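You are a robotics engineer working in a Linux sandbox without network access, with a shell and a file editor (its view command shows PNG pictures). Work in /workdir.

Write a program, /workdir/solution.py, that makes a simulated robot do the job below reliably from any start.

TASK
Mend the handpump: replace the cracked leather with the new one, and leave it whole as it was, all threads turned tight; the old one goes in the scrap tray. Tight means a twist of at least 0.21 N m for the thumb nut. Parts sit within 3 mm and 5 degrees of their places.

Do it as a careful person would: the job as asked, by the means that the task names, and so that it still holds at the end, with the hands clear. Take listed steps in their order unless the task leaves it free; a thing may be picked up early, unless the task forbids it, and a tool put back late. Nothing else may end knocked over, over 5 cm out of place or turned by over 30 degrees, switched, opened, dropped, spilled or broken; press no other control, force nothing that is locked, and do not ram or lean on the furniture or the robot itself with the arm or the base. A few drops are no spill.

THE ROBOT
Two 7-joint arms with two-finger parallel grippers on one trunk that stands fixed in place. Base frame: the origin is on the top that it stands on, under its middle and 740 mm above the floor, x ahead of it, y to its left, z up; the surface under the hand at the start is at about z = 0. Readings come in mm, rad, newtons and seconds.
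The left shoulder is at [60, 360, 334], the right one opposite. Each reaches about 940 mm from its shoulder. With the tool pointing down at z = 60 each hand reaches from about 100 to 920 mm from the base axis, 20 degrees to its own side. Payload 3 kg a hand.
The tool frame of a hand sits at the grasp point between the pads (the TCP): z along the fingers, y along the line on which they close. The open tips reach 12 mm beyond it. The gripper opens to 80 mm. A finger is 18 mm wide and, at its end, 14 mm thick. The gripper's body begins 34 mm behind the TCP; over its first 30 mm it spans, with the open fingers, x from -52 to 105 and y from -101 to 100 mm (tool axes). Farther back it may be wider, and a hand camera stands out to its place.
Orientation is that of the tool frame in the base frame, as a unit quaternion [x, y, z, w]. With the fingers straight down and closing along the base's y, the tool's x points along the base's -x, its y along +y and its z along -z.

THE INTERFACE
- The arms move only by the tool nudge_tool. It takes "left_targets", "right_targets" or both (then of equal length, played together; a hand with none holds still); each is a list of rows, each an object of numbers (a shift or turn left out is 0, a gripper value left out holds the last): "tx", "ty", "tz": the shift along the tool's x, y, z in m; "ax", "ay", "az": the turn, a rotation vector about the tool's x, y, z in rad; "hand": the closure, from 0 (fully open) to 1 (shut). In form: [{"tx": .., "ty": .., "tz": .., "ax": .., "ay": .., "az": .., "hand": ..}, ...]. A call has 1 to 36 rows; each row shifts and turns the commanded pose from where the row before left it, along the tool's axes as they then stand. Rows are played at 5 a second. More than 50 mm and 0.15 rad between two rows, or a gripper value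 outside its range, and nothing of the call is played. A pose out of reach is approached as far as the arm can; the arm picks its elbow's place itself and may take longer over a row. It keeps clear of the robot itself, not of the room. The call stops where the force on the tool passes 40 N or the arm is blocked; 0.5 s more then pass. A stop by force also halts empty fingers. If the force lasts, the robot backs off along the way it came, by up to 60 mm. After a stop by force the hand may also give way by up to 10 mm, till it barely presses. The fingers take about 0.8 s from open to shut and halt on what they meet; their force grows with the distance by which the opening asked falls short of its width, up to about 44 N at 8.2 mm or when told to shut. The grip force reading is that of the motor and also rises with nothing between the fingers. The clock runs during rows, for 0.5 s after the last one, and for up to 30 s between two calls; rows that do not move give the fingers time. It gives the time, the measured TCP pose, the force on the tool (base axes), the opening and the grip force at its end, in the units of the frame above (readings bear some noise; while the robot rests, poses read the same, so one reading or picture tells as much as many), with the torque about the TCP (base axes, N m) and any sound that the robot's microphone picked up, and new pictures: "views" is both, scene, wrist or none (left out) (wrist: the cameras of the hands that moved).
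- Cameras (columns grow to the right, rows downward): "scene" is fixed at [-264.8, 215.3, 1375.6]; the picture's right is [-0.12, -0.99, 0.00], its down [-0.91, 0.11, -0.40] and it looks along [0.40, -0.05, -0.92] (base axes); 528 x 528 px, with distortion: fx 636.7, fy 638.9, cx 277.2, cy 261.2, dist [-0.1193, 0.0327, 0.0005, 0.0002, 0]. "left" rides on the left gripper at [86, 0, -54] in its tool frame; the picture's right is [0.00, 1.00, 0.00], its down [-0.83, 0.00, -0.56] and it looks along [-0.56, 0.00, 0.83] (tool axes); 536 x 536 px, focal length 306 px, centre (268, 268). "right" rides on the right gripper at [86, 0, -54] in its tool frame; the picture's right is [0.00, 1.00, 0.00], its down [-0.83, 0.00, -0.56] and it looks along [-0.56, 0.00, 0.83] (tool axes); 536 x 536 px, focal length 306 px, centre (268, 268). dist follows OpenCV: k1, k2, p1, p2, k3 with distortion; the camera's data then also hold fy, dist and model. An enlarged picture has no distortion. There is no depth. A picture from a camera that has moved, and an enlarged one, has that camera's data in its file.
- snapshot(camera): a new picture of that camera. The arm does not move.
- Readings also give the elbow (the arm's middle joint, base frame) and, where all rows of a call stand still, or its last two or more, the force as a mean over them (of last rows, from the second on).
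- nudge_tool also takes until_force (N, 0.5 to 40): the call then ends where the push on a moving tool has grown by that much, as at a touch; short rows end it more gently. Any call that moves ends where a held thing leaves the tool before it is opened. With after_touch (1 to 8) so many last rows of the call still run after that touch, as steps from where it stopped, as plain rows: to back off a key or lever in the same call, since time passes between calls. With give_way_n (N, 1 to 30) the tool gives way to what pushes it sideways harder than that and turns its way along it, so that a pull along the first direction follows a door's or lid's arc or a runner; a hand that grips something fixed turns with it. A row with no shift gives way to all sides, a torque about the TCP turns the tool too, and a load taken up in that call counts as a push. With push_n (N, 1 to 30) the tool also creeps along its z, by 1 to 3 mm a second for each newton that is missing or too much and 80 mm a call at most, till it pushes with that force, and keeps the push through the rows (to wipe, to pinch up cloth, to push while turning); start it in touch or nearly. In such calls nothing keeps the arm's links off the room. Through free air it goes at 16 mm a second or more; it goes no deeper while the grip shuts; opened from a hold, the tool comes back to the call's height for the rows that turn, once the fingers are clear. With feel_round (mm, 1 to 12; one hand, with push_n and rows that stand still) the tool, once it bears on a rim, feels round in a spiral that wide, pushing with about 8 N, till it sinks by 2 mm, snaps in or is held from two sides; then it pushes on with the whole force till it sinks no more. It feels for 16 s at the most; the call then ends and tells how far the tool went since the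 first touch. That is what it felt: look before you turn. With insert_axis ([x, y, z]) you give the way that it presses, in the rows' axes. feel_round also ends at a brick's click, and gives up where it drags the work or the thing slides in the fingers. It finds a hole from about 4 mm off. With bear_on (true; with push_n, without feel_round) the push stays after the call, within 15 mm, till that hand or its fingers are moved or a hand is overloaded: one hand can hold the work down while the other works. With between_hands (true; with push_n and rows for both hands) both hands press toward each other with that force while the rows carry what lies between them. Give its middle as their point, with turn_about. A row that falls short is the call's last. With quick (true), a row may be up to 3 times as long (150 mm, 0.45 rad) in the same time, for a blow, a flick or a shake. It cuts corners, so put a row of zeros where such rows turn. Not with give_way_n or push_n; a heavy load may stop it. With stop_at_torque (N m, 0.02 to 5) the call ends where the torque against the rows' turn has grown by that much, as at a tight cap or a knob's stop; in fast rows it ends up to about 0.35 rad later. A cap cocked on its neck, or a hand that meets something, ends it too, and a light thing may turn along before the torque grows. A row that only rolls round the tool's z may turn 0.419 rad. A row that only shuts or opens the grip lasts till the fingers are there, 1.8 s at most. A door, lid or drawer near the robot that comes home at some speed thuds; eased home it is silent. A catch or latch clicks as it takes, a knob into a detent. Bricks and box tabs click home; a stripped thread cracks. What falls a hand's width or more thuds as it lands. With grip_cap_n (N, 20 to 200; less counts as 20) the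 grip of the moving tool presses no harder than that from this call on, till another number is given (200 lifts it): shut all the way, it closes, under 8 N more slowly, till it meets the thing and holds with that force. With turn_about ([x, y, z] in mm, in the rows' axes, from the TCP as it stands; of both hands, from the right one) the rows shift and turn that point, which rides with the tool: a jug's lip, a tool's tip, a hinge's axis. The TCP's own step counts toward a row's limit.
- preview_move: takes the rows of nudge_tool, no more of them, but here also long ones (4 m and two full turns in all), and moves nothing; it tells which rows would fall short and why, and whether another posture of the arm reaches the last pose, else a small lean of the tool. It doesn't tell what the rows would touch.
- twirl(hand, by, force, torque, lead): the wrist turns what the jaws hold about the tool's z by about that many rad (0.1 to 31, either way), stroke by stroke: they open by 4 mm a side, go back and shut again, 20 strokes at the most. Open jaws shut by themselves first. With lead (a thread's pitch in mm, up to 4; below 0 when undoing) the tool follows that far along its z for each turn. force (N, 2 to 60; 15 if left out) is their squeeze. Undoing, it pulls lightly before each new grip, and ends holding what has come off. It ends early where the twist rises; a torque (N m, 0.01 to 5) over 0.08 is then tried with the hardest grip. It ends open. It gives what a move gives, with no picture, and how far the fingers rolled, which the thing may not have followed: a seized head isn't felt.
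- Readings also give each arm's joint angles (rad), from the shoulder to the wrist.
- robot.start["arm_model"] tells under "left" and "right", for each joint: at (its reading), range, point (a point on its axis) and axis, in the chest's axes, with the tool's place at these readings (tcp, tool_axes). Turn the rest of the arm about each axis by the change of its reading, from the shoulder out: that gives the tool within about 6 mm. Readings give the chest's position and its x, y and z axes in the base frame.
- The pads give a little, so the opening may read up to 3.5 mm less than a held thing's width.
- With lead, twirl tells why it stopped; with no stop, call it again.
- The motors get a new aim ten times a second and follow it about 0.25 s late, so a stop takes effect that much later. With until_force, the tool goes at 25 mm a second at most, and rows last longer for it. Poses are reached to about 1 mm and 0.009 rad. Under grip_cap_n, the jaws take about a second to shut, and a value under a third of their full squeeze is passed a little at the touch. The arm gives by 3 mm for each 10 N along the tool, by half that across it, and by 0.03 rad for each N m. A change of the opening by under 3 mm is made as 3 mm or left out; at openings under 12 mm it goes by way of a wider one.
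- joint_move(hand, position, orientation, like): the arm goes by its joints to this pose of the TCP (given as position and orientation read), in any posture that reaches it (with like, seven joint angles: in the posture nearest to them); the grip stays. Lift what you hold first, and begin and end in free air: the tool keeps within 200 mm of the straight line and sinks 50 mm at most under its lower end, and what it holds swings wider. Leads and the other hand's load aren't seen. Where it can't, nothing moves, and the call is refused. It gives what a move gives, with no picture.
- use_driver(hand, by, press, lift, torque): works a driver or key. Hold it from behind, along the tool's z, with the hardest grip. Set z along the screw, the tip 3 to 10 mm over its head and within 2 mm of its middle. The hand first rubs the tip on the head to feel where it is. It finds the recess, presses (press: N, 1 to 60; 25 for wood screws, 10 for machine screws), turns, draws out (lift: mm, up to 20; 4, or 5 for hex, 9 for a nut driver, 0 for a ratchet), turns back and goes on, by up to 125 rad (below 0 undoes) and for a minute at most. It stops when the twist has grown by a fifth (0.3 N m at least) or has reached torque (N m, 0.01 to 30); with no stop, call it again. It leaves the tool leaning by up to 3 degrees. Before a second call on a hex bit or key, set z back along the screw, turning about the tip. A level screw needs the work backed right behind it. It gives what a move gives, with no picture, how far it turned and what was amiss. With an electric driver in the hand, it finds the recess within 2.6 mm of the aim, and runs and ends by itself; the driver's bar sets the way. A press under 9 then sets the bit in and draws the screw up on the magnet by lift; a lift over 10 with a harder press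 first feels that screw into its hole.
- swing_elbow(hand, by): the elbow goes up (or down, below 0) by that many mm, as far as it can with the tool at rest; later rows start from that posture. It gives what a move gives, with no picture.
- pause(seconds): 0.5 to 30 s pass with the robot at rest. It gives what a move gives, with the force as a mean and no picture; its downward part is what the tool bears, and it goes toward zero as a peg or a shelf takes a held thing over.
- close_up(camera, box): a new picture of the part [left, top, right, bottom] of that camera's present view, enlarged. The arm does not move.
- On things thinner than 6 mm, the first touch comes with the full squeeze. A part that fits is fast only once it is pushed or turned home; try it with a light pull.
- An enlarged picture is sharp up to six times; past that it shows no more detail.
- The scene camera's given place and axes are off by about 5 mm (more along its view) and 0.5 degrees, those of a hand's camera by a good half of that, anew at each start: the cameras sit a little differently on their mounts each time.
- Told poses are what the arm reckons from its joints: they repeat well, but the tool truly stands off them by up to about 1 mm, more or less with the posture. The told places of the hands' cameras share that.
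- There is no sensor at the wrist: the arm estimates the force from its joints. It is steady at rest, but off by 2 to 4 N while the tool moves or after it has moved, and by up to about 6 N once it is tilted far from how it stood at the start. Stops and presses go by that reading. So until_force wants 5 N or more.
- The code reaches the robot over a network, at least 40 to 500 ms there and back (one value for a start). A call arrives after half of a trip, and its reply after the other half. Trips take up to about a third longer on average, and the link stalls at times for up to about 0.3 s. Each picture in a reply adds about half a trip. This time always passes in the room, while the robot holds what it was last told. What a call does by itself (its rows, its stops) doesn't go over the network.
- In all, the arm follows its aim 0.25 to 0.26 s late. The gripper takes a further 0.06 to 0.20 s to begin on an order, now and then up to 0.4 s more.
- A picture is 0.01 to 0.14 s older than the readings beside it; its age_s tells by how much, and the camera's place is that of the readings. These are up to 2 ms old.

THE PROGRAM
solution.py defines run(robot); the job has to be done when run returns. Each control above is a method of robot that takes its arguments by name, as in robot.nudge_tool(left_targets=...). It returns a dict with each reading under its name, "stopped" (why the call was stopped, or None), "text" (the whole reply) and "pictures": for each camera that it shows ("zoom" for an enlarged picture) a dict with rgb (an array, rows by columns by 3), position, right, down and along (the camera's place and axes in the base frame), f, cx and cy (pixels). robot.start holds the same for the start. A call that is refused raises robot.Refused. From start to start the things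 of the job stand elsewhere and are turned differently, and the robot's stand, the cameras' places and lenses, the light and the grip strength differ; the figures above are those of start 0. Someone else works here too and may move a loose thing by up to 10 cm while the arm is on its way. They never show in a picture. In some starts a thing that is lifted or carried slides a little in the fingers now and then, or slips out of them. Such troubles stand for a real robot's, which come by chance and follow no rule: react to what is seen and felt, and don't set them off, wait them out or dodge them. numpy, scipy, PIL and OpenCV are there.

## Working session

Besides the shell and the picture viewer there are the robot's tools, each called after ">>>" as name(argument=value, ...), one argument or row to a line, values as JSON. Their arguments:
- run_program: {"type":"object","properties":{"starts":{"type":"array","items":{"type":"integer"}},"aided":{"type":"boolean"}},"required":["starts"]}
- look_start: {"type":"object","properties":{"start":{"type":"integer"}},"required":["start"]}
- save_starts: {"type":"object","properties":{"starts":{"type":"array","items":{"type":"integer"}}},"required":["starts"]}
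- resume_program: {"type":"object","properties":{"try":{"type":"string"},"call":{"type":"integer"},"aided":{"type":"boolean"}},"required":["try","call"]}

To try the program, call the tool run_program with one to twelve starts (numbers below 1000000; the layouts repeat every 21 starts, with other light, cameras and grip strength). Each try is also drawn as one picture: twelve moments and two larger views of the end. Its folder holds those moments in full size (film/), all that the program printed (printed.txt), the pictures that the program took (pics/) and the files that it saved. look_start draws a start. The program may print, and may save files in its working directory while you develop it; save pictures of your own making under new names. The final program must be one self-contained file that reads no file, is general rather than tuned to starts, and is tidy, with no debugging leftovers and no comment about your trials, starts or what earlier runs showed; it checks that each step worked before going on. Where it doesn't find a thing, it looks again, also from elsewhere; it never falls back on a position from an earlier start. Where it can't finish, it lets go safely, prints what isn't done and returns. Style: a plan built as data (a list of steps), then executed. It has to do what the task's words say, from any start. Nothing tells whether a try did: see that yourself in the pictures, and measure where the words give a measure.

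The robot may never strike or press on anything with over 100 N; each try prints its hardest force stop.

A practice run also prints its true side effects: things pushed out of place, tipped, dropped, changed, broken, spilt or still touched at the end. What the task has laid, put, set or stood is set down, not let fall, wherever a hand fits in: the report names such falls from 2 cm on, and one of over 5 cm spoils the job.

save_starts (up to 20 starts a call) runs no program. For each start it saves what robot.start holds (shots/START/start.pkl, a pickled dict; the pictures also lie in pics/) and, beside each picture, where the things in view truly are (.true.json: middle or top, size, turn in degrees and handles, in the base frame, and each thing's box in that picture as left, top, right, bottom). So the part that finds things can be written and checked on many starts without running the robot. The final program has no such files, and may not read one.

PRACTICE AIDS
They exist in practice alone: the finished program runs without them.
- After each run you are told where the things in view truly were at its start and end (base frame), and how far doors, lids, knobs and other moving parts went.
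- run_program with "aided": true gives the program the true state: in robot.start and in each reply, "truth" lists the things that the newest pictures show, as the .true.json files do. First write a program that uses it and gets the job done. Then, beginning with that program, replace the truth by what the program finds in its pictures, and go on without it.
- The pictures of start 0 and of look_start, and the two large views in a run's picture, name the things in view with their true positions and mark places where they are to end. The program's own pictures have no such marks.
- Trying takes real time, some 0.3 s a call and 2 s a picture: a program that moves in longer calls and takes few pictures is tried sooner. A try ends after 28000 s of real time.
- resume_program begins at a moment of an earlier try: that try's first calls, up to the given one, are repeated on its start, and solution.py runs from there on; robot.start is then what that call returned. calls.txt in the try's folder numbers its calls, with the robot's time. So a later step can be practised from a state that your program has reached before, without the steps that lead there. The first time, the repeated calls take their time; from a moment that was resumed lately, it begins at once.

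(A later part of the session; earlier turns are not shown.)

```bash
cd /workdir && cat src/d_things.py
```

```text
# -------------------------------------------------------------------------------------- the things

# Each thing has its origin under its middle.  The x of the base, the pump and the leathers runs
# from stud to stud; their y points to the pump's lever and to the hinge of the leather's flap.
STUDS = (-62., 62.)
LEATHER_SEAT, PUMP_SEAT, NUT_SEAT, STUD_TOP, TRAY_FLOOR = 70., 74., 79., 95., 4.
PLATE = hull([(62, 0, 15.5), (0, 0, 30), (-62, 0, 15.5), (0, 0, 30)], 6.)
BOARD = rectangle(100, 60, 2., 10.)
TRAY_RIM = rectangle(100, 55, 9., 10.)
SHEET = pose((0, -29, 132), turn('x', -27))

# solids: what it fills; balls: the same for a carried thing; period: the turn that leaves its
# outline the same; margin: how far on either side of an edge the coarse search compares colours.
Kind = namedtuple('Kind', 'edges solids balls period margin', defaults=((), (), 180., 6.))


def about(kind, pivot):
    """The same kind of thing with its origin at `pivot`."""
    back = inverse(pivot)

    def edges(eye):
        rows = kind.edges(apply(pivot, eye))
        return np.c_[apply(back, rows[:, :3]), rows[:, 3:6] @ pivot[:3, :3], rows[:, 6:9] @ pivot[:3, :3], rows[:, 9]]
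    return Kind(edges, placed(back, kind.solids))


def plate_solids(low, high):
    flank = [Solid(level(i * 28.9, j * 8.2, (low + high) / 2, -i * j * 13.5), np.array([31, 14, (high - low) / 2]), 0., 0.)
             for i in (1, -1) for j in (1, -1)]
    return flank + [block((-77.5, -15.5, low), (77.5, 15.5, high), 15.5), post(0, 0, 30, low, high)]


def base_edges(eye):
    bolts = [silhouette(circle(i * 88, j * 47.5, 4.6, 8), 24, 28, eye, DARK) for i in (1, -1) for j in (1, -1)]
    studs = [flanks((x, 0, 81), (x, 0, 92), 4., eye, ANY) for x in STUDS]
    return np.concatenate([silhouette(BOARD, 0, 22, eye, WARM), *bolts, *studs])


def pump_edges(eye):
    holes = [rim((circle(x, 0, 5., 12)[0], -circle(x, 0, 5., 12)[1]), 5, ANY) for x in STUDS]
    return np.concatenate([silhouette(PLATE, 0, 5, eye, BRASS), *holes,
                           silhouette(circle(0, 0, 26.5, 30), 101, 116, eye, BRASS),
                           flanks((0, 0, 15), (0, 0, 90), 22., eye, BRASS, 10),
                           flanks((0, 0, 141), (0, 48, 149), 4., eye, ANY),
                           flanks((0, 56, 150), (0, 97, 156), 8., eye, ANY),
                           flanks((0, -30, 86), (0, -62, 86), 8., eye, BRASS)])


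def leather_edges(tone):
    def edges(eye):
        holes = [rim((circle(x, 0, 5., 12)[0], -circle(x, 0, 5., 12)[1]), 4, tone) for x in STUDS]
        return np.concatenate([silhouette(PLATE, 0, 4, eye, tone), *holes,
                               silhouette(circle(0, 0, 11., 16), 4, 21, eye, ANY, (False, True))])
    return edges


def hinge_side(view, T):
    """Above 0 if a leather's flap has its hinge toward y: the dark cut is then on the other side."""
    darkness = []
    for middle in (90, 270):
        points, normals = circle(0, 0, 19.7, 12, middle - 24, middle + 24)
        line = apply(T, points[:, None] + np.linspace(-4, 4, 33)[:, None] * normals[:, None] + 4 * UP)
        seen = view.sees(line[:, 16] + UP, placed(T, LEATHER_SOLIDS))
        profile = bilinear(view.channels[..., 0].copy(), view.project(line))[seen]
        darkness.append(np.median(np.median(profile, 1) - profile.min(1)) if seen.sum() > 3 else .2)
    return darkness[1] - darkness[0]


def nut_edges(eye):
    return np.concatenate([silhouette(circle(0, 0, 13.7, 28), 7, 21, eye, DARK),
                           flanks((0, 0, 9), (0, 0, 19), 13.7, eye, DARK, 4),
                           flanks((0, 0, 1), (0, 0, 5), 8.2, eye, DARK, 3)])


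def tray_edges(eye):
    return silhouette(TRAY_RIM, 0, 32, eye, RED)


def leaflet_edges(_):
    """Three sides of the sheet, and the outlines of three boards that are printed on it."""
    lines = [(LIGHT, (-210, 149), (-210, -149), (210, -149), (210, 149)),
             (DARK, (77, -52), (77, -124), (192, -124), (192, -52), (77, -52)),
             (DARK, (-192, 53), (-106, 22), (-71, 50)), (DARK, (-44, -114), (18, -135), (43, -113))]
    rows = []
    for tone, *corners in lines:
        corners = apply(SHEET, [(x, 0, z) for x, z in corners])
        for a, b in zip(corners, corners[1:]):
            rows.append(segment(a, b, np.cross(SHEET[:3, 1], b - a), tone, int(np.linalg.norm(b - a) / 12) + 3)[1:-1])
    return np.concatenate(rows)


def finger_edges(width):
    def edges(_):
        rows = []
        for s in (1, -1):
            def at(x, y, z):
                return x, s * (width / 2 + y), z
            rows += [segment(at(9, 2.5, 8.3), at(9, 8, 8.3), (1, 0, 1), ANY),
                     segment(at(-9, 2, -6.15), at(-9, 8, -6.15), (-1, 0, -1), ANY),
                     segment(at(9, 9, 6.5), at(9, 9, -4.5), (0, s, 0), DARK, 12),
                     segment(at(6, 8.3, -6.3), at(-7, 8.3, -6.3), (0, s, 0), DARK, 12),
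                     segment(at(9, 14.15, 6.5), at(9, 14.15, -4.5), (0, s, 0), ANY)]
        return np.concatenate(rows)
    return edges


def hand_solids(width):
    """What of a hand stands in its own camera's way."""
    half = width / 2
    pads = [block((-9.5, s * (half + 7) - 7.7, -7), (9.5, s * (half + 7) + 7.7, 9)) for s in (1, -1)]
    fingers = [rod((0, s * (half + 11), -6), (0, s * (half + 34), -40), 12.5) for s in (1, -1)]
    return pads + fingers + [block((-22, -100, -90), (22, 100, -33))]


PLATE_BALLS = [(x, 0, 6, r) for x, r in ((-62, 18), (-35, 24), (0, 31), (35, 24), (62, 18))]
LEATHER_SOLIDS = plate_solids(0, 4) + [post(0, 0, 11, 4, 22)]

BASE = Kind(base_edges, [block((-100, -60, 0), (100, 60, 22.5)), post(0, 0, 36, 22, 34), post(0, 0, 25, 24, 62),
                         *plate_solids(60, 70), *[post(x, 0, 4, 70, STUD_TOP) for x in STUDS]], margin=8.)
PUMP = Kind(pump_edges,
            plate_solids(0, 5) + [post(0, 0, 22.5, 5, 101), post(0, 0, 26.5, 101, 116), post(0, 0, 18, 116, 122),
                                  block((-5, -8, 115), (5, 24, 147)), rod((0, -8, 140), (0, 54, 150), 4.),
                                  rod((0, 52, 149), (0, 101, 156.5), 8.), rod((0, 0, 86), (0, -74, 86), 8.),
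                                  rod((0, -66, 90), (0, -73, 60), 8.5)],
            PLATE_BALLS + [(0, 0, z, 29) for z in (35, 70, 105)] + [(0, y, 140 + .15 * y, 16) for y in (0, 30, 60, 90)]
            + [(0, -45, 86, 14), (0, -70, 76, 20)], 360.)
NEW_LEATHER = Kind(leather_edges(WARM), LEATHER_SOLIDS, PLATE_BALLS)
OLD_LEATHER = Kind(leather_edges(DARK), LEATHER_SOLIDS, PLATE_BALLS)
NUT = Kind(nut_edges, [post(0, 0, 8.3, 0, 7), post(0, 0, 14, 7, 21)], [(0, 0, 11, 18)], 1., 5.)
ASSEMBLY = [BASE, about(PUMP, level(0, 0, -PUMP_SEAT)), *[about(NUT, level(x, 0, -NUT_SEAT)) for x in STUDS]]
HANDPUMP = Kind(lambda eye: np.concatenate([part.edges(eye) for part in ASSEMBLY]),
                [s for part in ASSEMBLY for s in part.solids], period=360., margin=7.)
TRAY = Kind(tray_edges, [block((-100, -55, 0), (100, 55, TRAY_FLOOR), 9.)]
            + [block((-95, s * 53.5 - 1.5, 0), (95, s * 53.5 + 1.5, 32)) for s in (1, -1)]
            + [block((s * 98.5 - 1.5, -50, 0), (s * 98.5 + 1.5, 50, 32)) for s in (1, -1)], margin=8.)
LEAFLET = Kind(leaflet_edges, [*placed(SHEET, [block((-210, 1, -149), (210, 4, 149))]), block((-210, -25, 0), (210, 97, 130))],
               period=360., margin=9.)

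BENCH = block((-2000, -2000, -500), (2000, 2000, 0))
WALLS = [block((630, -2000, 0), (1500, 2000, 2000)), block((-2000, -1500, 0), (2000, -545, 2000))]
MAST = [post(0, 0, 46, 0, 85), block((-100, -26, 84), (74, 26, 110)), rod((-8, 0, 100), (-190, 0, 860), 20),
        block((-260, -110, 800), (-50, 110, 1000))]


def foot_solids(y):
    return [block((-95, y - 97, 0), (134, y + 97, 25), 45), block((-85, y - 80, 0), (128, y + 80, 90), 55),
            post(60, y, 62, 0, 300)]
```

```bash
cd /workdir && cat src/e_arms.py src/f_routes.py
```

```text
# ---------------------------------------------------------------------------------------- the arms

HAND_BALLS = np.array([(x, y, -46, 14) for x in (-9, 9) for y in np.linspace(-89, 89, 11)]
                      + [(0, y, z, 28) for y in np.linspace(-77, 77, 6) for z in (-62, -80)]
                      + [(x, y, z, 10) for x in (-44, -30) for y in (-10, 10) for z in (-50, -64)]
                      + [(0, 0, -95, 38), (0, 0, -130, 53), (60, 0, -127, 33), (55, 0, -82, 18)]
                      + [(88, y, -54, 23) for y in (-6, 6)], float)
REST = np.array([.15, -.66, -.13, 2.31, .26, 1.99, .03])
LINK_MARGIN, JOINT_MARGIN = 8., .06


def finger_balls(width):
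    return np.array([(0, s * (width / 2 + y), z, r) for s in (1, -1) for y, z, r in ((7, 0, 10), (13, -13, 11), (22, -27, 13))])


class Chain:
    """The kinematics of one arm for many postures at once, with balls that cover its links."""

    def __init__(self, start, side):
        model, chest = start['arm_model'][side], np.array(start['chest position'])
        self.home = np.array(model['at'])
        self.low, self.high = np.array(model['range']).T
        self.points, self.axes = np.array(model['point']) + chest, unit(model['axis'])
        self.tool = pose(model['tcp'] + chest, Rotation.from_matrix(np.array(model['tool_axes']).T).as_matrix())
        self.cross = np.array([np.cross(np.eye(3), a) for a in self.axes])
        shoulder, _, _, elbow, wrist, _, flange = self.points
        upper, down = unit(self.points[2] - shoulder), self.tool[:3, 2]
        fore = self.axes[4] * np.sign(self.axes[4] @ (wrist - elbow))
        aside = self.axes[5] * (1 if side == 'right' else -1)
        flange = flange + down * ((wrist - flange) @ down)
        balls = [(0, shoulder + k * self.axes[1], 58) for k in (-70, 0, 70)]
        balls += [(link, shoulder + k * upper, 60) for link, k in ((1, 110), (1, 170), (2, 220), (2, 265))]
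        balls += [(2, elbow + k * self.axes[3], 57) for k in (-55, 0, 55)]
        balls += [(3, wrist - k * fore, 58) for k in (320, 280, 230)]
        balls += [(4, wrist - k * fore + off * aside, r) for k, off, r in
                  ((185, 40, 48), (140, 75, 34), (100, 82, 34), (55, 82, 40), (0, 80, 50), (0, 35, 50))]
        balls += [(5, wrist - 5 * aside, 50), (5, (wrist + flange) / 2, 48)]
        balls += [(5, flange + k * down, 48) for k in (-35, 0, 35)]
        self.link, self.centres, self.radii = (np.array(part) for part in zip(*balls))

    def links(self, Q):
        change = (np.atleast_2d(Q) - self.home)[..., None, None]
        own = np.eye(3) + np.sin(change) * self.cross + (1 - np.cos(change)) * (self.cross @ self.cross)
        turns, shifts = [np.tile(np.eye(3), (len(own), 1, 1))], [np.zeros((len(own), 3))]
        for i in range(7):
            turns.append(turns[-1] @ own[:, i])
            shifts.append(shifts[-1] + (turns[-2] - turns[-1]) @ self.points[i])
        return np.stack(turns[1:], 1), np.stack(shifts[1:], 1)

    def shape(self, Q):
        """The poses of the tool and the centres of the links' balls."""
        turns, shifts = self.links(Q)
        last = np.tile(np.eye(4), (len(turns), 1, 1))
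        last[:, :3, :3], last[:, :3, 3] = turns[:, 6], shifts[:, 6]
        return last @ self.tool, np.einsum('nbij,bj->nbi', turns[:, self.link], self.centres) + shifts[:, self.link]

    def solve(self, Q, T, rounds):
        """The least changes of the postures Q that reach the poses T, and which of them arrive."""
        for done in range(rounds + 1):
            turns, shifts = self.links(Q)
            place = turns[:, 6] @ self.tool[:3, 3] + shifts[:, 6]
            twist = T[..., :3, :3] @ (turns[:, 6] @ self.tool[:3, :3]).transpose(0, 2, 1)
            error = np.c_[(T[..., :3, 3] - place) / 250, Rotation.from_matrix(twist).as_rotvec()]
            if done == rounds:
                return Q, np.linalg.norm(error, axis=1) < 2e-3
            axes = np.einsum('nkij,kj->nki', turns, self.axes)
            levers = place[:, None] - np.einsum('nkij,kj->nki', turns, self.points) - shifts
            columns = np.concatenate([np.cross(axes, levers) / 250, axes], 2)
            step = (columns @ np.linalg.solve(columns.transpose(0, 2, 1) @ columns + 1e-4 * np.eye(6), error[..., None]))[..., 0]
            step /= np.maximum(1, 2 * np.abs(step).max(1, keepdims=True))
            Q = np.clip(Q + step, self.low + (rounds > 5) * .2, self.high - (rounds > 5) * .2)

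    def solids(self, q):
        (tool,), (centres,) = self.shape(q)
        hand = placed(tool, [block((-55, -102, -150), (110, 102, 12), 40.)])
        return hand + [ball(c, r) for c, r in zip(centres, self.radii)]


def riding(T, balls):
    """The centres of balls that ride with the tools T."""
    return balls[..., :3] @ T[:, :3, :3].transpose(0, 2, 1) + T[:, None, :3, 3]


class Room:
    """What one arm, with its jaws at some opening, has to keep clear of."""

    def __init__(self, chain, solids, opening, random):
        self.chain, self.random = chain, random
        self.solids, self.foot = Solids(solids), Solids(foot_solids(chain.points[0, 1]))
        self.hand = np.r_[HAND_BALLS, finger_balls(opening)]

    def hand_gap(self, T):
        return (self.solids.distance(riding(T, self.hand)) - self.hand[:, 3]).min(1)

    def gap(self, Q, load=None):
        """The least clearance in each posture; `load` holds more balls that ride with the tool."""
        chain = self.chain
        T, centres = chain.shape(Q)
        near, moving, far = chain.link <= 1, chain.link >= 1, chain.link >= 4
        outer = np.concatenate([centres[:, far], riding(T, self.hand)], 1), np.r_[chain.radii[far], self.hand[:, 3]]
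        gaps = [self.hand_gap(T), self.solids.distance(centres[:, moving]) - chain.radii[moving] - LINK_MARGIN,
                self.foot.distance(outer[0]) - outer[1] - LINK_MARGIN,
                np.linalg.norm(outer[0][:, :, None] - centres[:, None, near], axis=3) - outer[1][:, None] - chain.radii[near],
                100 * (np.minimum(Q - chain.low, chain.high - Q) - JOINT_MARGIN)]
        if load is not None:
            spots = riding(T, load)
            gaps += [np.minimum(self.solids.distance(spots), self.foot.distance(spots)) - load[..., 3],
                     np.linalg.norm(spots[:, :, None] - centres[:, None], axis=3) - load[..., 3:] - chain.radii]
        return np.min([g.reshape(len(T), -1).min(1) for g in gaps], 0)

    def postures(self, stances, tries):
        """Clear postures that reach the stances, and the index of the stance of each."""
        index = np.repeat(np.arange(len(stances)), tries)
        seeds = self.random.uniform(self.chain.low, self.chain.high, (len(index), 7))
        seeds[::2, :6] = REST[:6] + self.random.normal(0, .6, seeds[::2, :6].shape)
        Q, arrived = self.chain.solve(seeds, tool_pose(stances[index]), 24)
        if arrived.any():
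            arrived[arrived] = self.gap(Q[arrived]) > 0
        return Q[arrived], index[arrived]

    def follow(self, Q, ways, loads=None):
        """Track each way from its posture as the arm would: the last postures and the least clearances."""
        Q, gap = Q.copy(), np.full(len(Q), 50.)
        for leg in range(ways.shape[1] - 1):
            for stances in between(ways[:, leg], ways[:, leg + 1], 25., 10.) if len(Q) else ():
                live = np.flatnonzero(gap > 0)
                if len(live):
                    after, arrived = self.chain.solve(Q[live], tool_pose(stances[live]), 3)
                    smooth = arrived & (np.abs(after - Q[live]).max(1) < .4)
                    room = self.gap(after, None if loads is None else loads[live])
                    Q[live], gap[live] = after, np.where(smooth, np.minimum(gap[live], room), -1.)
        return Q, gap

    def path(self, start, goal, margin=15.):
        """Postures from start to goal, between which the arm can go by its joints."""
        ends = np.array([start, goal])
        least = np.minimum(self.gap(ends) - 1.5, margin)

        def clear(a, b):
            Q = np.linspace(a, b, 2 + int(np.abs(b - a).max() / .03))
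            needed = np.minimum((least + 40 * np.abs(Q[:, None] - ends).max(2)).min(1), margin)
            return (self.gap(Q) >= needed).all()

        def grow(tree, towards):
            branch = min(tree, key=lambda nodes: np.linalg.norm(nodes[-1] - towards))
            while True:
                length = np.abs(towards - branch[-1]).max()
                node = branch[-1] + (towards - branch[-1]) * min(1., .4 / max(length, 1e-9))
                if not clear(branch[-1], node):
                    return branch, False
                branch = branch + [node]
                tree.append(branch)
                if length <= .4:
                    return branch, True

        trees = [[start]], [[goal]]
        for count in range(600):
            sample = ends[self.random.integers(2)] if count % 3 else REST
            sample = goal if count == 0 else sample + self.random.normal(0, self.random.uniform(.1, 1.), 7)
            grown, _ = grow(trees[count % 2], sample)
            joined, met = grow(trees[1 - count % 2], grown[-1])
            if met:
                nodes = (grown + joined[::-1])[::-1 if count % 2 else 1]
                kept = [0]
                while kept[-1] < len(nodes) - 1:
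                    kept.append(next((j for j in range(len(nodes) - 1, kept[-1] + 1, -1)
                                      if clear(nodes[kept[-1]], nodes[j])), kept[-1] + 1))
                return [nodes[i] for i in kept]
        raise Trouble('there is no clear path for the arm')


class Arm:
    """One arm with its camera.  `aim` is the commanded pose, from which the rows of a move count."""

    def __init__(self, robot, side):
        self.robot, self.side, self.reading = robot, side, robot.start
        self.chain = Chain(robot.start, side)
        self.aim, self.stance = self.pose, stance_of(self.pose)
        self.mount = inverse(self.pose) @ View(robot.start['pictures'][side]).camera
        self.mount_error = np.eye(4)

    def read(self, name):
        return np.array(self.reading[f'{self.side}_{name}'], float)

    @property
    def pose(self):
        return pose(self.read('position'), Rotation.from_quat(self.read('orientation')).as_matrix())

    @property
    def joints(self):
        return self.read('joint angles')

    @property
    def width(self):
        return float(self.read('gripper_width'))

    def ask(self, control, **arguments):
        try:
            return getattr(self.robot, control)(**arguments)
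        except self.robot.Refused as why:
            raise Trouble(f'{control} was refused: {why}') from None

    def pause(self, seconds=.5):
        self.reading = self.ask('pause', seconds=seconds)

    def rows(self, way, step, swing):
        """The rows for a way: stances to pass, and numbers, which are openings of the jaws."""
        rows, aim, at = [], self.aim, self.stance
        for item in way:
            if np.isscalar(item):
                rows.append({'hand': float(np.clip(1 - item / 80, 0, 1))})
                continue
            for at in between(at, item, step, swing):
                change, aim = inverse(aim) @ tool_pose(at), tool_pose(at)
                values = np.r_[change[:3, 3] / 1000, Rotation.from_matrix(change[:3, :3]).as_rotvec()]
                rows.append(dict(zip(('tx', 'ty', 'tz', 'ax', 'ay', 'az'), values.tolist())))
        return rows, aim, at

    def move(self, way, step=25., swing=8., **options):
        """Follow a way; tells why the arm stopped short of its end, if it did."""
        rows, self.aim, self.stance = self.rows(way, step, swing)
        for first in range(0, len(rows), 36):
            self.reading = self.ask('nudge_tool', **{f'{self.side}_targets': rows[first:first + 36]}, **options)
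            why = self.reading['stopped'] or ('out of reach' in self.reading['text'] and 'out of reach')
            if why:
                self.aim, self.stance = self.pose, stance_of(self.pose, self.stance[3])
                return why
        return None

    def go(self, way, **options):
        why = self.move(way, **options)
        if why:
            raise Trouble(f'the {self.side} arm stopped: {why}')

    def feel(self, target, force, step=2.):
        """Go straight and slowly towards a stance; tells whether something was met on the way."""
        line, aimed = unit((target - self.stance)[:3]), target
        why = self.move([target], step=step, until_force=force)
        if why:
            self.stance = shifted(aimed, line * (line @ (self.pose[:3, 3] - aimed[:3])))
            self.aim = tool_pose(self.stance)
        return bool(why)

    def reaches(self, way):
        rows = self.rows(way, 150., 15.)[0][:36]
        return 'every row is in reach' in self.ask('preview_move', **{f'{self.side}_targets': rows})['text']

    def travel(self, path):
        """Go by the joints through postures, in hops short enough to be made as they are planned."""
        for a, b in zip(path, path[1:]):
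            tools = self.chain.shape(np.linspace(a, b, 20))[0]
            length = np.linalg.norm(np.diff(tools[:, :3, 3], axis=0), axis=1).sum()
            for q in np.linspace(a, b, 2 + int(max(length / 280, np.abs(b - a).max() / 1.3)))[1:]:
                T = self.chain.shape(q)[0][0]
                self.aim, self.stance = self.pose, stance_of(self.pose)
                self.reading = self.ask('joint_move', hand=self.side, position=T[:3, 3].tolist(), like=q.tolist(),
                                        orientation=Rotation.from_matrix(T[:3, :3]).as_quat().tolist())
                if self.reading['stopped'] or np.abs(self.joints - q).max() > .15:
                    self.aim, self.stance = self.pose, stance_of(self.pose)
                    raise Trouble(f"the {self.side} arm did not arrive: {self.reading['stopped']}")
                self.aim, self.stance = T, stance_of(T)

    def look(self, centre=None, radius=0.):
        """A view of all that the camera sees, or an enlarged one of a ball; None if that is out of sight."""
        if centre is None:
            picture = self.ask('snapshot', camera=self.side)['pictures'][self.side]
        else:
            whole = self.robot.start['pictures'][self.side]
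            x, y, depth = apply(inverse(self.pose @ self.mount), centre)
            size = whole['rgb'].shape[0]
            middle = np.array([whole['cx'], whole['cy']]) + whole['f'] * np.array([x, y]) / max(depth, 1.)
            if middle.min() < 0 or middle.max() > size:
                return None
            half = int(np.clip(whole['f'] * radius * np.linalg.norm([x, y, depth]) / depth ** 2, size / 12, size / 2))
            corner = np.clip(middle - half, 0, size - 2 * half).astype(int)
            picture = self.ask('close_up', camera=self.side, box=[*corner.tolist(), *(corner + 2 * half).tolist()])['pictures']['zoom']
        return View(picture, self.mount_error, placed(self.pose, hand_solids(self.width)))

    def calibrate(self):
        """Find how the camera truly sits, from where it sees the open fingers."""
        self.go([80., 80.])
        self.mount_error = np.eye(4)
        view = self.look()
        view.screens = []
        found = fit([view], Kind(finger_edges(80.)), self.pose, (10, 10, 10, 0, 0, 0), (3, 3, 3, .3, .3, .3))
        if found.share < .7:
            raise Trouble(f'the {self.side} camera does not see its fingers')
        self.mount = inverse(self.pose) @ view.camera
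        self.mount_error = inverse(view.camera) @ self.pose @ inverse(found.pose) @ view.camera


# ------------------------------------------------------------------------------------------ routes

# How a thing is held: the TCP's height over its bottom, its width there, the jaws' opening on the
# way in, the lift that frees it from the studs, and its grips (azimuth, lean, half a stroke, cost).
# The hand is too wide to stand upright beside the barrel, so it leans away from the pump at a nut.
Hold = namedtuple('Hold', 'height width opening rise grips')
NUT_HOLD = Hold(17.5, 27., 40., 21., [(a, 25, half, 150 / half + abs(a) / 200)
                                      for a in range(-40, 41, 5) for half in (50, 45, 40, 34, 27)])
LEATHER_HOLD = Hold(18., 21.5, 44., 42., [(a, lean, 0, 1.2 * abs(np.cos(np.radians(a))) + abs(lean) / 15)
                                          for a in range(0, 360, 15) for lean in (0, -15, 15)])
PUMP_HOLD = Hold(109., 52., 76., 42., [(a, lean, 0, cost) for a in range(0, 360, 15)
                                       for lean, cost in ((-55, 0), (-65, .3), (-48, .3), (55, 1), (65, 1.3))])

THINGS = {'handpump': (HANDPUMP, None), 'base': (BASE, None), 'tray': (TRAY, None), 'leaflet': (LEAFLET, None), 'pump': (PUMP, PUMP_HOLD),
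          'cracked leather': (OLD_LEATHER, LEATHER_HOLD), 'new leather': (NEW_LEATHER, LEATHER_HOLD),
          'right nut': (NUT, NUT_HOLD), 'left nut': (NUT, NUT_HOLD)}
SEATS = {'pump': level(0, 0, PUMP_SEAT), 'cracked leather': level(0, 0, LEATHER_SEAT), 'new leather': level(0, 0, LEATHER_SEAT),
         'right nut': level(STUDS[1], 0, NUT_SEAT), 'left nut': level(STUDS[0], 0, NUT_SEAT, 180)}
GATE = 70.

# One end of a route: the thing's pose there, the arm's posture at the gate, and the hand's stances:
# at the gate with open jaws, gripping, with the thing lifted clear, and at carrying height.
End = namedtuple('End', 'pose posture gate grip lifted over')
Route = namedtuple('Route', 'cost arm half near far')


def grip_stance(T, hold, grip):
    return stance(apply(T, hold.height * UP), yaw_of(T) + grip[0], grip[1])


def stance_for(T, held, azimuth):
    """The stance that brings a thing to T if it has the pose `held` in the tool's frame."""
    s = stance_of(T @ inverse(held), azimuth)
    return shifted(s, T[:3, 3] - (tool_pose(s) @ held)[:3, 3])


def tightness(gap):
    return np.maximum(0, 1 - gap / 12) ** 2


def takings(room, room_with_thing, hold, T):
    """The ways to grip a thing at T, turn it and lift it: (cost, grip, first posture, last posture)."""
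    grips = np.array(hold.grips, float)
    ways = []
    for grip in grips:
        s = grip_stance(T, hold, grip)
        low, high = swung(s, -grip[2]), swung(s, grip[2])
        ways.append([backed(s, GATE), s, low, high, *[raised(t, hold.rise) for t in (high, low, s)]])
    ways = np.array(ways)
    fits = np.all([room_with_thing.hand_gap(tool_pose(ways[:, k])) > 0 for k in range(4)], 0)
    grips, ways = grips[fits], ways[fits]
    if not len(ways):
        return []
    first, index = room_with_thing.postures(ways[:, 0], max(10, 700 // len(ways)))
    last, gap = room_with_thing.follow(first, ways[index, :4])
    first, last, index, gap = (a[gap > 0] for a in (first, last, index, gap))
    last, lift_gap = room.follow(last, ways[index, 3:])
    cost = grips[index, 3] + tightness(np.minimum(gap, lift_gap)) + .05 * np.linalg.norm(first - REST, axis=1)
    return [(cost[i], grips[index[i]], first[i], last[i]) for i in np.argsort(cost) if lift_gap[i] > 0]


def best_route(arm, room, taken, name, near, fars):
    """The cheapest of a sample of routes from a taking at `near` to one of `fars` (pose, cost)."""
    kind, hold = THINGS[name]
    drafts = []
    for _ in range(1500 if taken and fars else 0):
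        cost, grip, first, last = taken[int(len(taken) * room.random.random() ** 2.5)]
        far, far_cost = fars[int(len(fars) * room.random.random() ** 2)]
        a, b = grip_stance(near, hold, grip), grip_stance(far, hold, grip)
        b[3] = a[3] + wrap(b[3] - a[3]) - 360 * np.sign(wrap(b[3] - a[3])) * (room.random.random() < .2)
        lifted, extra = raised(a, hold.rise), room.random.choice([0, 0, 35, 70, 130])
        leave = shifted(lifted, extra * UP + (kind is NUT) * (35 * heading(a[3]) + 15 * UP))
        arrive = raised(b, room.random.choice([45, 75, max(45, leave[2] - b[2])]))
        cost += far_cost + abs(b[3] - a[3]) / 200 + (extra + arrive[2] - b[2]) / 200 + .3 * room.random.random()
        drafts.append((cost, grip, first, last, far, [backed(a, GATE), a, lifted, leave, arrive, b, backed(b, GATE)]))
    drafts.sort(key=lambda draft: draft[0])
    for batch in (drafts[:100], drafts[100:350], drafts[350:800], drafts[800:]) if drafts else ():
        costs, grips, firsts, Q, poses, ways = (np.array(part) for part in zip(*batch))
        balls = np.array(kind.balls, float)
        loads = np.array([np.c_[apply(inverse(tool_pose(way[1])) @ near, balls[:, :3]), balls[:, 3]] for way in ways])
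        live = np.flatnonzero(np.all([room.hand_gap(tool_pose(ways[:, k])) > 0 for k in (3, 4, 5, 6)], 0))
        gaps = np.full(len(batch), 50.)
        for legs, loaded in ((slice(2, 4), False), (slice(3, 5), True), (slice(4, 7), False)):
            Q[live], gap = room.follow(Q[live], ways[live, legs], loads[live] if loaded else None)
            gaps[live], live = np.minimum(gaps[live], gap), live[gap > 0]
        if len(live):
            i = live[(costs + tightness(gaps))[live].argmin()]
            way = ways[i]
            return Route(costs[i] + tightness(gaps[i]), arm, grips[i, 2], End(near, firsts[i], *way[:4]),
                         End(poses[i], Q[i], way[6], way[5], raised(way[5], 25), way[4]))
    return None


def free_spots(kind, solids, origin):
    """Poses (with costs, the cheapest first) in which a thing can stand on the bench."""
    poses = np.array([level(x, y, 0, yaw) for x in range(90, 480, 30) for y in range(-420, 421, 30) for yaw in range(0, 360, 30)])
    balls = np.array(kind.balls + [(0, 0, 110, 30)], float)
    free = (Solids(solids).distance(riding(poses, balls)) - balls[:, 3]).min(1)
    wanted = 55 if kind is NUT else 100
    cost = np.linalg.norm(poses[:, :2, 3] - origin[:2, 3], axis=1) / 250 + np.maximum(wanted - free, 0) / 20
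    return [(poses[i], cost[i]) for i in np.argsort(cost) if free[i] > 15][:1500]
```

```bash
cd /workdir && cat src/g_job.py dev/build.py dev/harness.py
```

```text
# ----------------------------------------------------------------------------------------- the job

PITCH, THREAD = 1.25, 7.5
TIGHT, WANTED_TWIST = .21, .36
FOUND = .55
ON_BENCH = (6, 6, 0, 0, 0, 5), (5, 5, .01, .01, .01, 4)


def merit(found):
    return found.share * found.count


class Job:
    """The arms, where the things are, and the steps."""

    def __init__(self, robot):
        self.arms = [Arm(robot, side) for side in SIDES]
        self.random = np.random.default_rng(0)
        self.at = {}
        self.turns = {}
        self.holding = None

    # What is where

    def other(self, arm):
        return self.arms[arm is self.arms[0]]

    def seat(self, name):
        return self.at['base'] @ SEATS[name]

    def seated(self, name):
        if name not in SEATS or name not in self.at:
            return False
        off = inverse(self.seat(name)) @ self.at[name]
        return np.linalg.norm(off[:2, 3]) < 8 and -5 < off[2, 3] < 12

    def shift_base(self, T):
        change = T @ inverse(self.at['base'])
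        for name in [name for name in self.at if self.seated(name)] + ['base']:
            self.at[name] = change @ self.at[name]

    def solids(self, *but):
        return MAST + [s for name, T in self.at.items() if name not in but for s in placed(T, THINGS[name][0].solids)]

    def screens(self, *but):
        return self.solids(*but) + [s for arm in self.arms for s in foot_solids(arm.chain.points[0, 1])]

    def room(self, arm, opening, but=None, more=()):
        other = self.other(arm)
        robot = foot_solids(other.chain.points[0, 1]) + placed(np.eye(4), other.chain.solids(other.joints), 15.)
        unknown = [] if 'leaflet' in self.at else [block((140, -2000, 0), (2000, 2000, 275))]
        return Room(arm.chain, [BENCH, *WALLS, *robot, *unknown, *more, *self.solids(but)], opening, self.random)

    def travel(self, arm, posture):
        arm.travel(self.room(arm, arm.width).path(arm.joints, posture))

    def rest(self):
        for arm in self.arms:
            if np.abs(arm.joints - REST).max() > .05:
                self.travel(arm, REST)

    # Looking

    def fit_upright(self, views, name, guess, wider=1.):
        """A level thing's pose in whichever of the views shows it best."""
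        kind = THINGS[name][0]
        spans, slack = np.array(ON_BENCH, float) * wider
        if kind is NUT:
            spans[5], slack[5] = 0., .01
        fits = [fit([view], kind, guess, spans, slack, self.screens(name)) for view in views if view]
        return max(fits, key=merit, default=Fit(guess, 0., 0, None))

    def examine(self, arms, name, guess, wider=1.):
        """Fit a thing in enlarged pictures; of a loose leather, also tell which way its hinge points."""
        points = apply(guess, THINGS[name][0].edges(1e6 * UP)[:, :3])
        centre = (points.min(0) + points.max(0)) / 2
        views = [arm.look(centre, np.linalg.norm(points - centre, axis=1).max() + 14 * wider) for arm in arms]
        found = self.fit_upright(views, name, guess, wider)
        if name == 'new leather' and sum(hinge_side(view, found.pose) for view in views if view) < -.05:
            return found._replace(pose=found.pose @ level(0, 0, 0, 180))
        return found

    def seek(self, name, arms, views):
        """Search the whole bench for a thing."""
        kind = THINGS[name][0]
        known, inner = Solids(self.screens(name)), kind.edges(1e6 * UP)[:, :3] * [.85, .85, 1]
        guesses = [T for T in search(views, kind, (-100, -560), (640, 560), 0.)
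                   if (known.distance(apply(T, inner)) > 0).mean() > .95]
        for rough in sorted((self.fit_upright(views, name, T, 1.5) for T in guesses[:5]), key=merit, reverse=True)[:2]:
            found = self.examine(arms, name, rough.pose) if rough.share > .4 else rough
            if found.share > FOUND and found.count > 14:
                self.at[name] = found.pose
                return True
        return False

    def survey(self, names):
        """Check from the resting arms that things are where they were, and search for those that are not."""
        self.rest()
        views = [arm.look() for arm in self.arms]
        for name in names:
            if name in self.at:
                found = self.fit_upright(views, name, self.at[name])
                if self.seated(name) or found.share > FOUND or found.count == 0:
                    continue
                if self.examine(self.arms, name, self.at[name]).share > FOUND:
                    continue
            if not self.seek(name, self.arms, views) and not self.look_around(name):
                raise Trouble(f'the {name} is not to be seen')

    def look_around(self, name):
        """Search for a thing from other places over the bench."""
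        for arm, sign in zip(self.arms, (1, -1)):
            for x, y in ((290, 100), (200, 20), (460, 150), (420, 380)):
                room = self.room(arm, arm.width)
                Q, _ = room.postures(np.array([stance((x, sign * y, 400), 180, -25)]), 20)
                if len(Q):
                    self.travel(arm, Q[np.linalg.norm(Q - REST, axis=1).argmin()])
                    if self.seek(name, [arm], [arm.look()]):
                        self.rest()
                        return True
            self.rest()
        return False

    def see_held(self, arm, name, held, views):
        """The pose of a held thing in the tool's frame, as the views show it."""
        kind, hold = THINGS[name]
        T = arm.pose @ held
        pivot = level(0, 0, hold.height, arm.stance[3] - yaw_of(T))
        spin = 0 if kind is NUT else 5
        found = fit(views, about(kind, pivot), T @ pivot, (5, 0, 5, 0, 6, spin), (2, .7, 1.5, .6, 2, .01 + spin / 2), self.screens(name))
        if found.share < .45:
            raise Trouble(f'the {name} is not seen in the hand')
        return inverse(arm.pose) @ found.pose @ inverse(pivot)

    # Handling

    def route(self, name, near, fars):
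        kind, hold = THINGS[name]
        for _ in range(3):
            routes = []
            for arm in self.arms:
                room = self.room(arm, hold.opening, name)
                taken = takings(room, self.room(arm, hold.opening, name, placed(near, kind.solids)), hold, near)
                routes += [r for r in [best_route(arm, room, taken, name, near, fars)] if r]
            if routes:
                return min(routes, key=lambda r: r.cost)
        raise Trouble(f'neither arm has a way to carry the {name}')

    def reach_for(self, arm, name, end):
        """Bring the open jaws round a thing; returns the stance, and the thing's pose in the tool's frame."""
        hold = THINGS[name][1]
        held = inverse(tool_pose(end.grip)) @ end.pose
        arm.go([hold.opening])
        self.travel(arm, end.posture)
        arm.stance = stance_of(arm.aim, end.gate[3])
        found = self.examine([arm], name, end.pose)
        if found.share < FOUND or apart(found.pose, end.pose)[1] > 20:
            raise Trouble(f'the {name} is not where it was')
        grip = stance_for(found.pose, held, end.grip[3])
        arm.go([backed(grip, GATE - 15)])
        if arm.feel(grip, 12., step=5.):
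            arm.move([end.gate])
            raise Trouble(f'the fingers met something on the way to the {name}')
        if not self.seated(name):
            self.at[name] = found.pose
        return grip, inverse(arm.pose) @ found.pose

    def check_grip(self, arm, name):
        if abs(arm.width - THINGS[name][1].width) > 4.5:
            raise Trouble(f'the jaws do not hold the {name}')

    def carry(self, arm, name, held, source, goal, onto_studs=False):
        """Lift the gripped thing, carry it over, set it down at the goal's pose and keep hold of it."""
        self.check_grip(arm, name)
        self.holding = arm, name
        hold = THINGS[name][1]
        if arm.feel(raised(arm.stance, min(source.lifted[2] - arm.stance[2], 26)), 25., step=4.):
            raise Trouble(f'the {name} does not come free')
        arm.go([source.lifted, source.over, goal.over, goal.lifted], step=18., swing=6.)
        self.check_grip(arm, name)
        held = self.see_held(arm, name, held, [arm.look(apply(arm.pose @ held, 10 * UP), 45 if hold is NUT_HOLD else 200)])
        if onto_studs:
            return self.thread_on(arm, name, held, goal)
        target = stance_for(goal.pose, held, goal.grip[3])
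        arm.go([raised(target, 14)])
        if not arm.feel(raised(target, -5), 8.) or arm.pose[2, 3] > target[2] + 4:
            raise Trouble(f'the {name} did not come to rest')
        self.at[name] = level(*(arm.pose @ held)[:2, 3], goal.pose[2, 3], yaw_of(goal.pose))
        return held

    def sight_over_studs(self, arm, name, held):
        """Measure the base and the held thing in the same pictures, so that the cameras' errors cancel."""
        centre = apply(self.at['base'], 60 * UP)
        own, far = arm.look(), self.other(arm).look(centre, 135)
        screens = self.screens(name, 'base') + placed(arm.pose @ held, THINGS[name][0].solids)
        found = fit([own], BASE, self.at['base'], (4, 4, 0, 0, 0, 0), (2, 2, .3, .01, .01, .5), screens)
        if found.share > FOUND:
            self.shift_base(found.pose)
        views = [own]
        if far:
            far.screens += placed(arm.pose, hand_solids(arm.width)) + arm.chain.solids(arm.joints)[1:]
            found = fit([far], BASE, self.at['base'], (8, 8, 0, 0, 0, 0), (5, 5, .3, .01, .01, .5), screens)
            if found.share > FOUND and found.count > 30:
                far.shift(self.at['base'] @ inverse(found.pose))
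                views.append(far)
        return self.see_held(arm, name, held, views)

    def thread_on(self, arm, name, held, goal):
        """Lower the held thing over the studs."""
        is_nut = THINGS[name][0] is NUT
        clear = STUD_TOP - SEATS[name][2, 3]
        rests = THREAD if is_nut else 0.

        def over_seat(height):
            return stance_for(pose(height * UP) @ self.seat(name), held, goal.grip[3])
        for dither in ((0, 0), (0, 0), (1.3, 0), (-1.3, 0), (0, 1.3), (0, -1.3), (2.4, 0), (-2.4, 0)):
            arm.go([over_seat(clear + 5)], step=10.)
            self.check_grip(arm, name)
            held = self.sight_over_studs(arm, name, held)
            aside = turn('z', goal.grip[3]) @ [*dither, 0]
            arm.go([shifted(over_seat(clear + 3), aside)], step=5.)
            for force in (8., 14.):
                met = arm.feel(shifted(over_seat(rests - 4), aside), force)
                height = (inverse(self.seat(name)) @ arm.pose @ held)[2, 3]
                if met and height < rests + 3:
                    self.at[name] = self.seat(name) @ pose(rests * UP)
                    return held
                if height > clear - 3:
                    break
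            arm.go([raised(arm.stance, clear + 5 - height)], step=5.)
        raise Trouble(f'the {name} does not go over the studs')

    def let_go(self, arm, name):
        opening = THINGS[name][1].opening
        self.holding = None
        arm.go([opening, opening, backed(arm.stance, GATE)], step=15.)

    # The nuts

    def feel_centre(self, arm, name, s, half):
        """Grip a nut on its stud from two sides; each grip draws the hand to the nut's middle."""
        lines = []
        for angle in (half, -half):
            arm.go([NUT_HOLD.opening, swung(s, angle), swung(s, angle), 0., 0.])
            self.check_grip(arm, name)
            lines.append([*arm.pose[:2, 1], arm.pose[:2, 1] @ arm.pose[:2, 3]])
        lines = np.array(lines)
        return np.r_[np.linalg.solve(lines[:, :2], lines[:, 2]), s[2:]]

    def comes_up(self, arm, way):
        """Follow a way that ends gripping a nut, and pull lightly; tells whether the nut came along."""
        pulled = raised(way[-1], 3.)
        arm.go([*way, pulled, pulled, pulled], swing=8.5)
        return arm.pose[2, 3] > way[-1][2] + 1.6

    def unscrew(self, arm, name, s, half):
        s = self.feel_centre(arm, name, s, half)
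        turns, way = self.turns.get(name, 0.), []
        while turns < 12:
            start = raised(swung(s, -half), min(THREAD, PITCH * turns))
            way += [NUT_HOLD.opening, start, start] if way else [start]
            turns += half / 180
            end = raised(swung(s, half), min(THREAD, PITCH * turns))
            free = self.comes_up(arm, way + [0., end])
            self.check_grip(arm, name)
            self.turns[name] = turns
            if free:
                return inverse(tool_pose(end)) @ level(*s[:2], end[2] - NUT_HOLD.height, yaw_of(self.seat(name)) + end[3] - s[3])
            way = [end]
        raise Trouble(f'the {name} does not come off')

    def tighten(self, arm, name, s, half):
        """Run a nut down stroke by stroke, the last ones in short turns while the twist is watched."""
        left, free_running, twist = self.turns[name], [], 0.
        while left > -3:
            start = raised(swung(s, half), np.clip(PITCH * left, 0, THREAD))
            left -= half / 180
            end = raised(swung(s, -half), np.clip(PITCH * left, 0, THREAD) - .7)
            arm.go([NUT_HOLD.opening, start, start, 0.] + [end] * (left > 1.3), swing=8.5)
            self.check_grip(arm, name)
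            if left > 1.3:
                continue
            readings = []
            for k, step in enumerate(np.linspace(start, end, 7)[1:]):
                arm.go([step, step, step])
                readings.append(arm.read('wrist_torque')[2])
                twist = readings[k] - np.mean([r[k] for r in free_running[:2]]) if len(free_running) > 1 else 0.
                if twist > WANTED_TWIST:
                    return twist
            free_running.append(readings)
        return twist

    # The steps

    def find_things(self):
        self.rest()
        for arm in self.arms:
            arm.calibrate()
        self.survey(['handpump'])
        views, found = [arm.look() for arm in self.arms], self.at.pop('handpump')
        self.at['base'] = max((self.fit_upright(views, 'handpump', found @ level(0, 0, 0, yaw)) for yaw in (0, 180)), key=merit).pose
        for name in ('pump', 'cracked leather', 'right nut', 'left nut'):
            self.at[name] = self.seat(name)
        self.survey(['tray', 'new leather', 'leaflet'])

    def take_off(self, name, destination):
        """Take a part from the base to the tray, or to a free spot on the bench."""
        kind = THINGS[name][0]
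        if destination == 'tray':
            fars = [(self.at['tray'] @ level(0, 0, TRAY_FLOOR, yaw), 0.) for yaw in (0, 180)]
        else:
            fars = free_spots(kind, self.screens(), self.at[name])
        route = self.route(name, self.at[name], fars)
        arm = route.arm
        grip, held = self.reach_for(arm, name, route.near)
        if kind is NUT:
            held = self.unscrew(arm, name, grip, route.half)
            held = inverse(tool_pose(route.near.grip)) @ route.near.pose
        else:
            arm.go([0., 0.])
        self.carry(arm, name, held, route.near, route.far)
        self.let_go(arm, name)

    def put_on(self, name):
        """Bring a part from the bench onto the base, and turn it tight if it is a nut."""
        kind = THINGS[name][0]
        yaws = range(0, 360, 10) if kind is NUT else [0]
        route = self.route(name, self.seat(name), [(self.at[name] @ level(0, 0, 0, yaw), 0.) for yaw in yaws])
        arm = route.arm
        _, held = self.reach_for(arm, name, route.far)
        arm.go([0., 0.])
        held = self.carry(arm, name, held, route.far, route.near, onto_studs=True)
        if kind is NUT:
            resting = self.at[name]
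            arm.go([stance_for(resting @ level(0, 0, -1.5, -route.half), held, arm.stance[3])])
            twist = self.tighten_from(arm, name, route)
            print(f'{name}: twist {twist:.2f} N m')
        self.let_go(arm, name)

    def tighten_from(self, arm, name, route):
        s = stance((*self.at[name][:2, 3], route.near.grip[2]), *route.near.grip[3:])
        s = self.feel_centre(arm, name, raised(s, THREAD), route.half)
        twist = self.tighten(arm, name, raised(s, -THREAD), route.half)
        arm.go([NUT_HOLD.opening, raised(s, -THREAD)])
        self.at[name] = self.seat(name)
        return twist


PLAN = [
    ('find the things', Job.find_things),
    ('take off the right nut', Job.take_off, 'right nut', 'bench'),
    ('take off the left nut', Job.take_off, 'left nut', 'bench'),
    ('lift off the pump', Job.take_off, 'pump', 'bench'),
    ('put the cracked leather in the scrap tray', Job.take_off, 'cracked leather', 'tray'),
    ('lay the new leather on the base', Job.put_on, 'new leather'),
    ('put the pump back', Job.put_on, 'pump'),
    ('screw on the left nut', Job.put_on, 'left nut'),
    ('screw on the right nut', Job.put_on, 'right nut'),
]


def run(robot):
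    job = Job(robot)
    for title, step, *arguments in PLAN:
        step(job, *arguments)
        job.survey([name for name in job.at if name != 'base'])
import sys,glob,base64
# usage: build.py final | dev [state.pkl|-] [steps]
src=''.join(open(f).read() for f in sorted(glob.glob('/workdir/src/*.py')))
if sys.argv[1]!='final':
    res=base64.b64encode(open(sys.argv[2],'rb').read()).decode() if len(sys.argv)>2 and sys.argv[2]!='-' else None
    steps=eval(sys.argv[3]) if len(sys.argv)>3 else None
    src+="\nRESUME=%r\nSTEPS=%r\nTRACE='examine seek see_held route reach_for carry thread_on feel_centre unscrew tighten look_around recover'.split()\n"%(res,steps)
    if len(sys.argv)>4: src+=open(sys.argv[4]).read()
    src+=open('/workdir/dev/harness.py').read()
open('/workdir/solution.py','w').write(src); compile(src,'s','exec'); print(len(src.split('\n')),'lines')


# ======================================================================== practice harness (dev only)
import pickle, base64, traceback, time as _time, functools
np.set_printoptions(precision=2, suppress=True, linewidth=220)
_log = open('log.txt', 'w'); _looks = []; _S = dict(n=0, job=None, truth=None)
def LOG(*a):
    print(*a, file=_log, flush=True)
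def P(T):
    return '(%.1f %.1f %.1f y%.1f t%.1f)' % (*T[:3, 3], yaw_of(T), tilt_of(T))
def brief(x):
    if isinstance(x, Fit): return '%s share %.2f n %d' % (P(x.pose), x.share, x.count)
    if isinstance(x, Route): return 'Route %s c%.1f half %g near %s far %s' % (x.arm.side, x.cost, x.half, x.near.grip, x.far.grip)
    if isinstance(x, Arm): return x.side
    if isinstance(x, np.ndarray): return P(x) if x.shape == (4, 4) else str(x)
    if isinstance(x, (str, float, int, bool)) or x is None: return str(x)
    if isinstance(x, tuple) and not hasattr(x, '_fields'): return ' '.join(map(brief, x))
    return '.'
class Spy:
    def __init__(s, robot):
        s.r = robot; s.start = robot.start; s.Refused = robot.Refused
    def __getattr__(s, name):
        def call(**k):
            try:
                r = getattr(s.r, name)(**k)
            except s.Refused as e:
                _S['n'] += 1; LOG('#%d REFUSED' % _S['n'], name, e); raise
            _S['n'] += 1; _S['truth'] = r.get('truth')
            side = k.get('hand') or k.get('camera') or ('left' if 'left_targets' in k else 'right' if 'right_targets' in k else None)
            extra = [l[:200] for l in r['text'].split('\n') if l and not l.startswith(('left_', 'right_', 'chest', 'time', 'left joints', 'right joints', 'truth'))]
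            line = '#%d %s %s t%s' % (_S['n'], name[:5], side and side[0], r.get('time'))
            if name in ('nudge_tool', 'joint_move'):
                T = pose(r[side + '_position'], Rotation.from_quat(r[side + '_orientation']).as_matrix())
                a = _S['job'].arms[side == 'right']
                line += ' r%d %s' % (len(k.get(side + '_targets', [])), stance_of(T))
                if name == 'nudge_tool':
                    line += ' e%s lag%.2f' % (T[:3, 3] - a.aim[:3, 3], Rotation.from_matrix(T[:3, :3] @ a.aim[:3, :3].T).as_rotvec(degrees=True)[2])
                line += ' F%s Tz%.2f w%.1f g%.0f' % (np.array(r[side + '_wrist_force']), r[side + '_wrist_torque'][2], r[side + '_gripper_width'], r[side + '_grasp_force'])
            if name in ('snapshot', 'close_up'):
                extra = [e for e in extra if 'sound' in e]
                line += ' ' + ' '.join('%s%s y%s t%s' % (t['name'][:7], t['centre'], t['yaw'], t.get('tilt')) for t in r.get('truth') or [] if 'centre' in t and t['name'] != 'pump leaflet')
            LOG(line, extra or '')
            return r
        return call
def _traced(f):
    @functools.wraps(f)
    def g(self, *a, **k):
        t = _time.process_time()
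        try:
            r = f(self, *a, **k)
        except Trouble as e:
            LOG('   !!', f.__name__, brief(a), '->', e); raise
        more = ' abs ' + P(a[0].pose @ r) if f.__name__ in ('see_held',) else ''
        LOG('   >', f.__name__, brief(a), '->', brief(r) + more, '[%.1fs]' % (_time.process_time() - t))
        return r
    return g
for _n in TRACE:
    if hasattr(Job, _n): setattr(Job, _n, _traced(getattr(Job, _n)))
_fit = fit
def fit(views, kind, guess, *a, **k):
    r = _fit(views, kind, guess, *a, **k)
    import sys
    who = sys._getframe(1).f_code.co_name
    if who not in ('<listcomp>', 'fit_upright'): LOG('      fit', who, len(views), brief(r), 'moved', (inverse(guess) @ r.pose)[:3, 3], 'err', r.error)
    return r
_look = Arm.look
def look(self, *a, **k):
    v = _look(self, *a, **k)
    if v:
        j = _S['job']
        _looks.append(dict(n=_S['n'], side=self.side, pose=self.pose, width=self.width, q=self.joints, error=self.mount_error, at=dict(j.at), truth=_S['truth']))
        pickle.dump(_looks, open('looks.pkl', 'wb'))
    return v
Arm.look = look
_init = Job.__init__
def init(self, robot):
    _init(self, robot); _S['job'] = self
    if RESUME:
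        st = pickle.loads(base64.b64decode(RESUME)); _S['n'] = st['n']
        self.__dict__.update(st['job'])
        for arm, d in zip(self.arms, st['arms']): arm.__dict__.update(d)
Job.__init__ = init
def _marked(i, step):
    @functools.wraps(step)
    def g(job, *a):
        st = dict(n=_S['n'], step=i, job={k: v for k, v in job.__dict__.items() if k not in ('arms', 'holding')}, start=job.arms[0].robot.start,
                  arms=[{k: getattr(x, k) for k in ('aim', 'stance', 'mount', 'mount_error')} for x in job.arms])
        st['start'] = {k: v for k, v in st['start'].items() if k in ('arm_model', 'chest position')}
        if not job.holding: pickle.dump(st, open('state_%d_%d.pkl' % (i, _S['n']), 'wb'))
        LOG('=== step', i, a, 'after call', _S['n'])
        return step(job, *a)
    return g
PLAN = [(p[0], _marked(i, p[1]), *p[2:]) for i, p in enumerate(PLAN)]
if RESUME:
    _st = pickle.loads(base64.b64decode(RESUME)); PLAN = PLAN[_st['step']:]
if STEPS: PLAN = [p for p in PLAN if p[0] in STEPS] if isinstance(STEPS, list) else PLAN[:STEPS]
_run = run
def run(robot):
    spy = Spy(robot)
    if RESUME:
        spy.start = dict(_st['start'], **robot.start)
        if len(spy.start.get('pictures') or {}) < 2 or 'left' not in spy.start['pictures']:
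            spy.start['pictures'] = {s: robot.snapshot(camera=s)['pictures'][s] for s in SIDES}
            _st['n'] += 2; globals()['RESUME'] = base64.b64encode(pickle.dumps(_st))
    try:
        _run(spy)
    except Exception:
        LOG(traceback.format_exc()); print(traceback.format_exc()[-500:])
```

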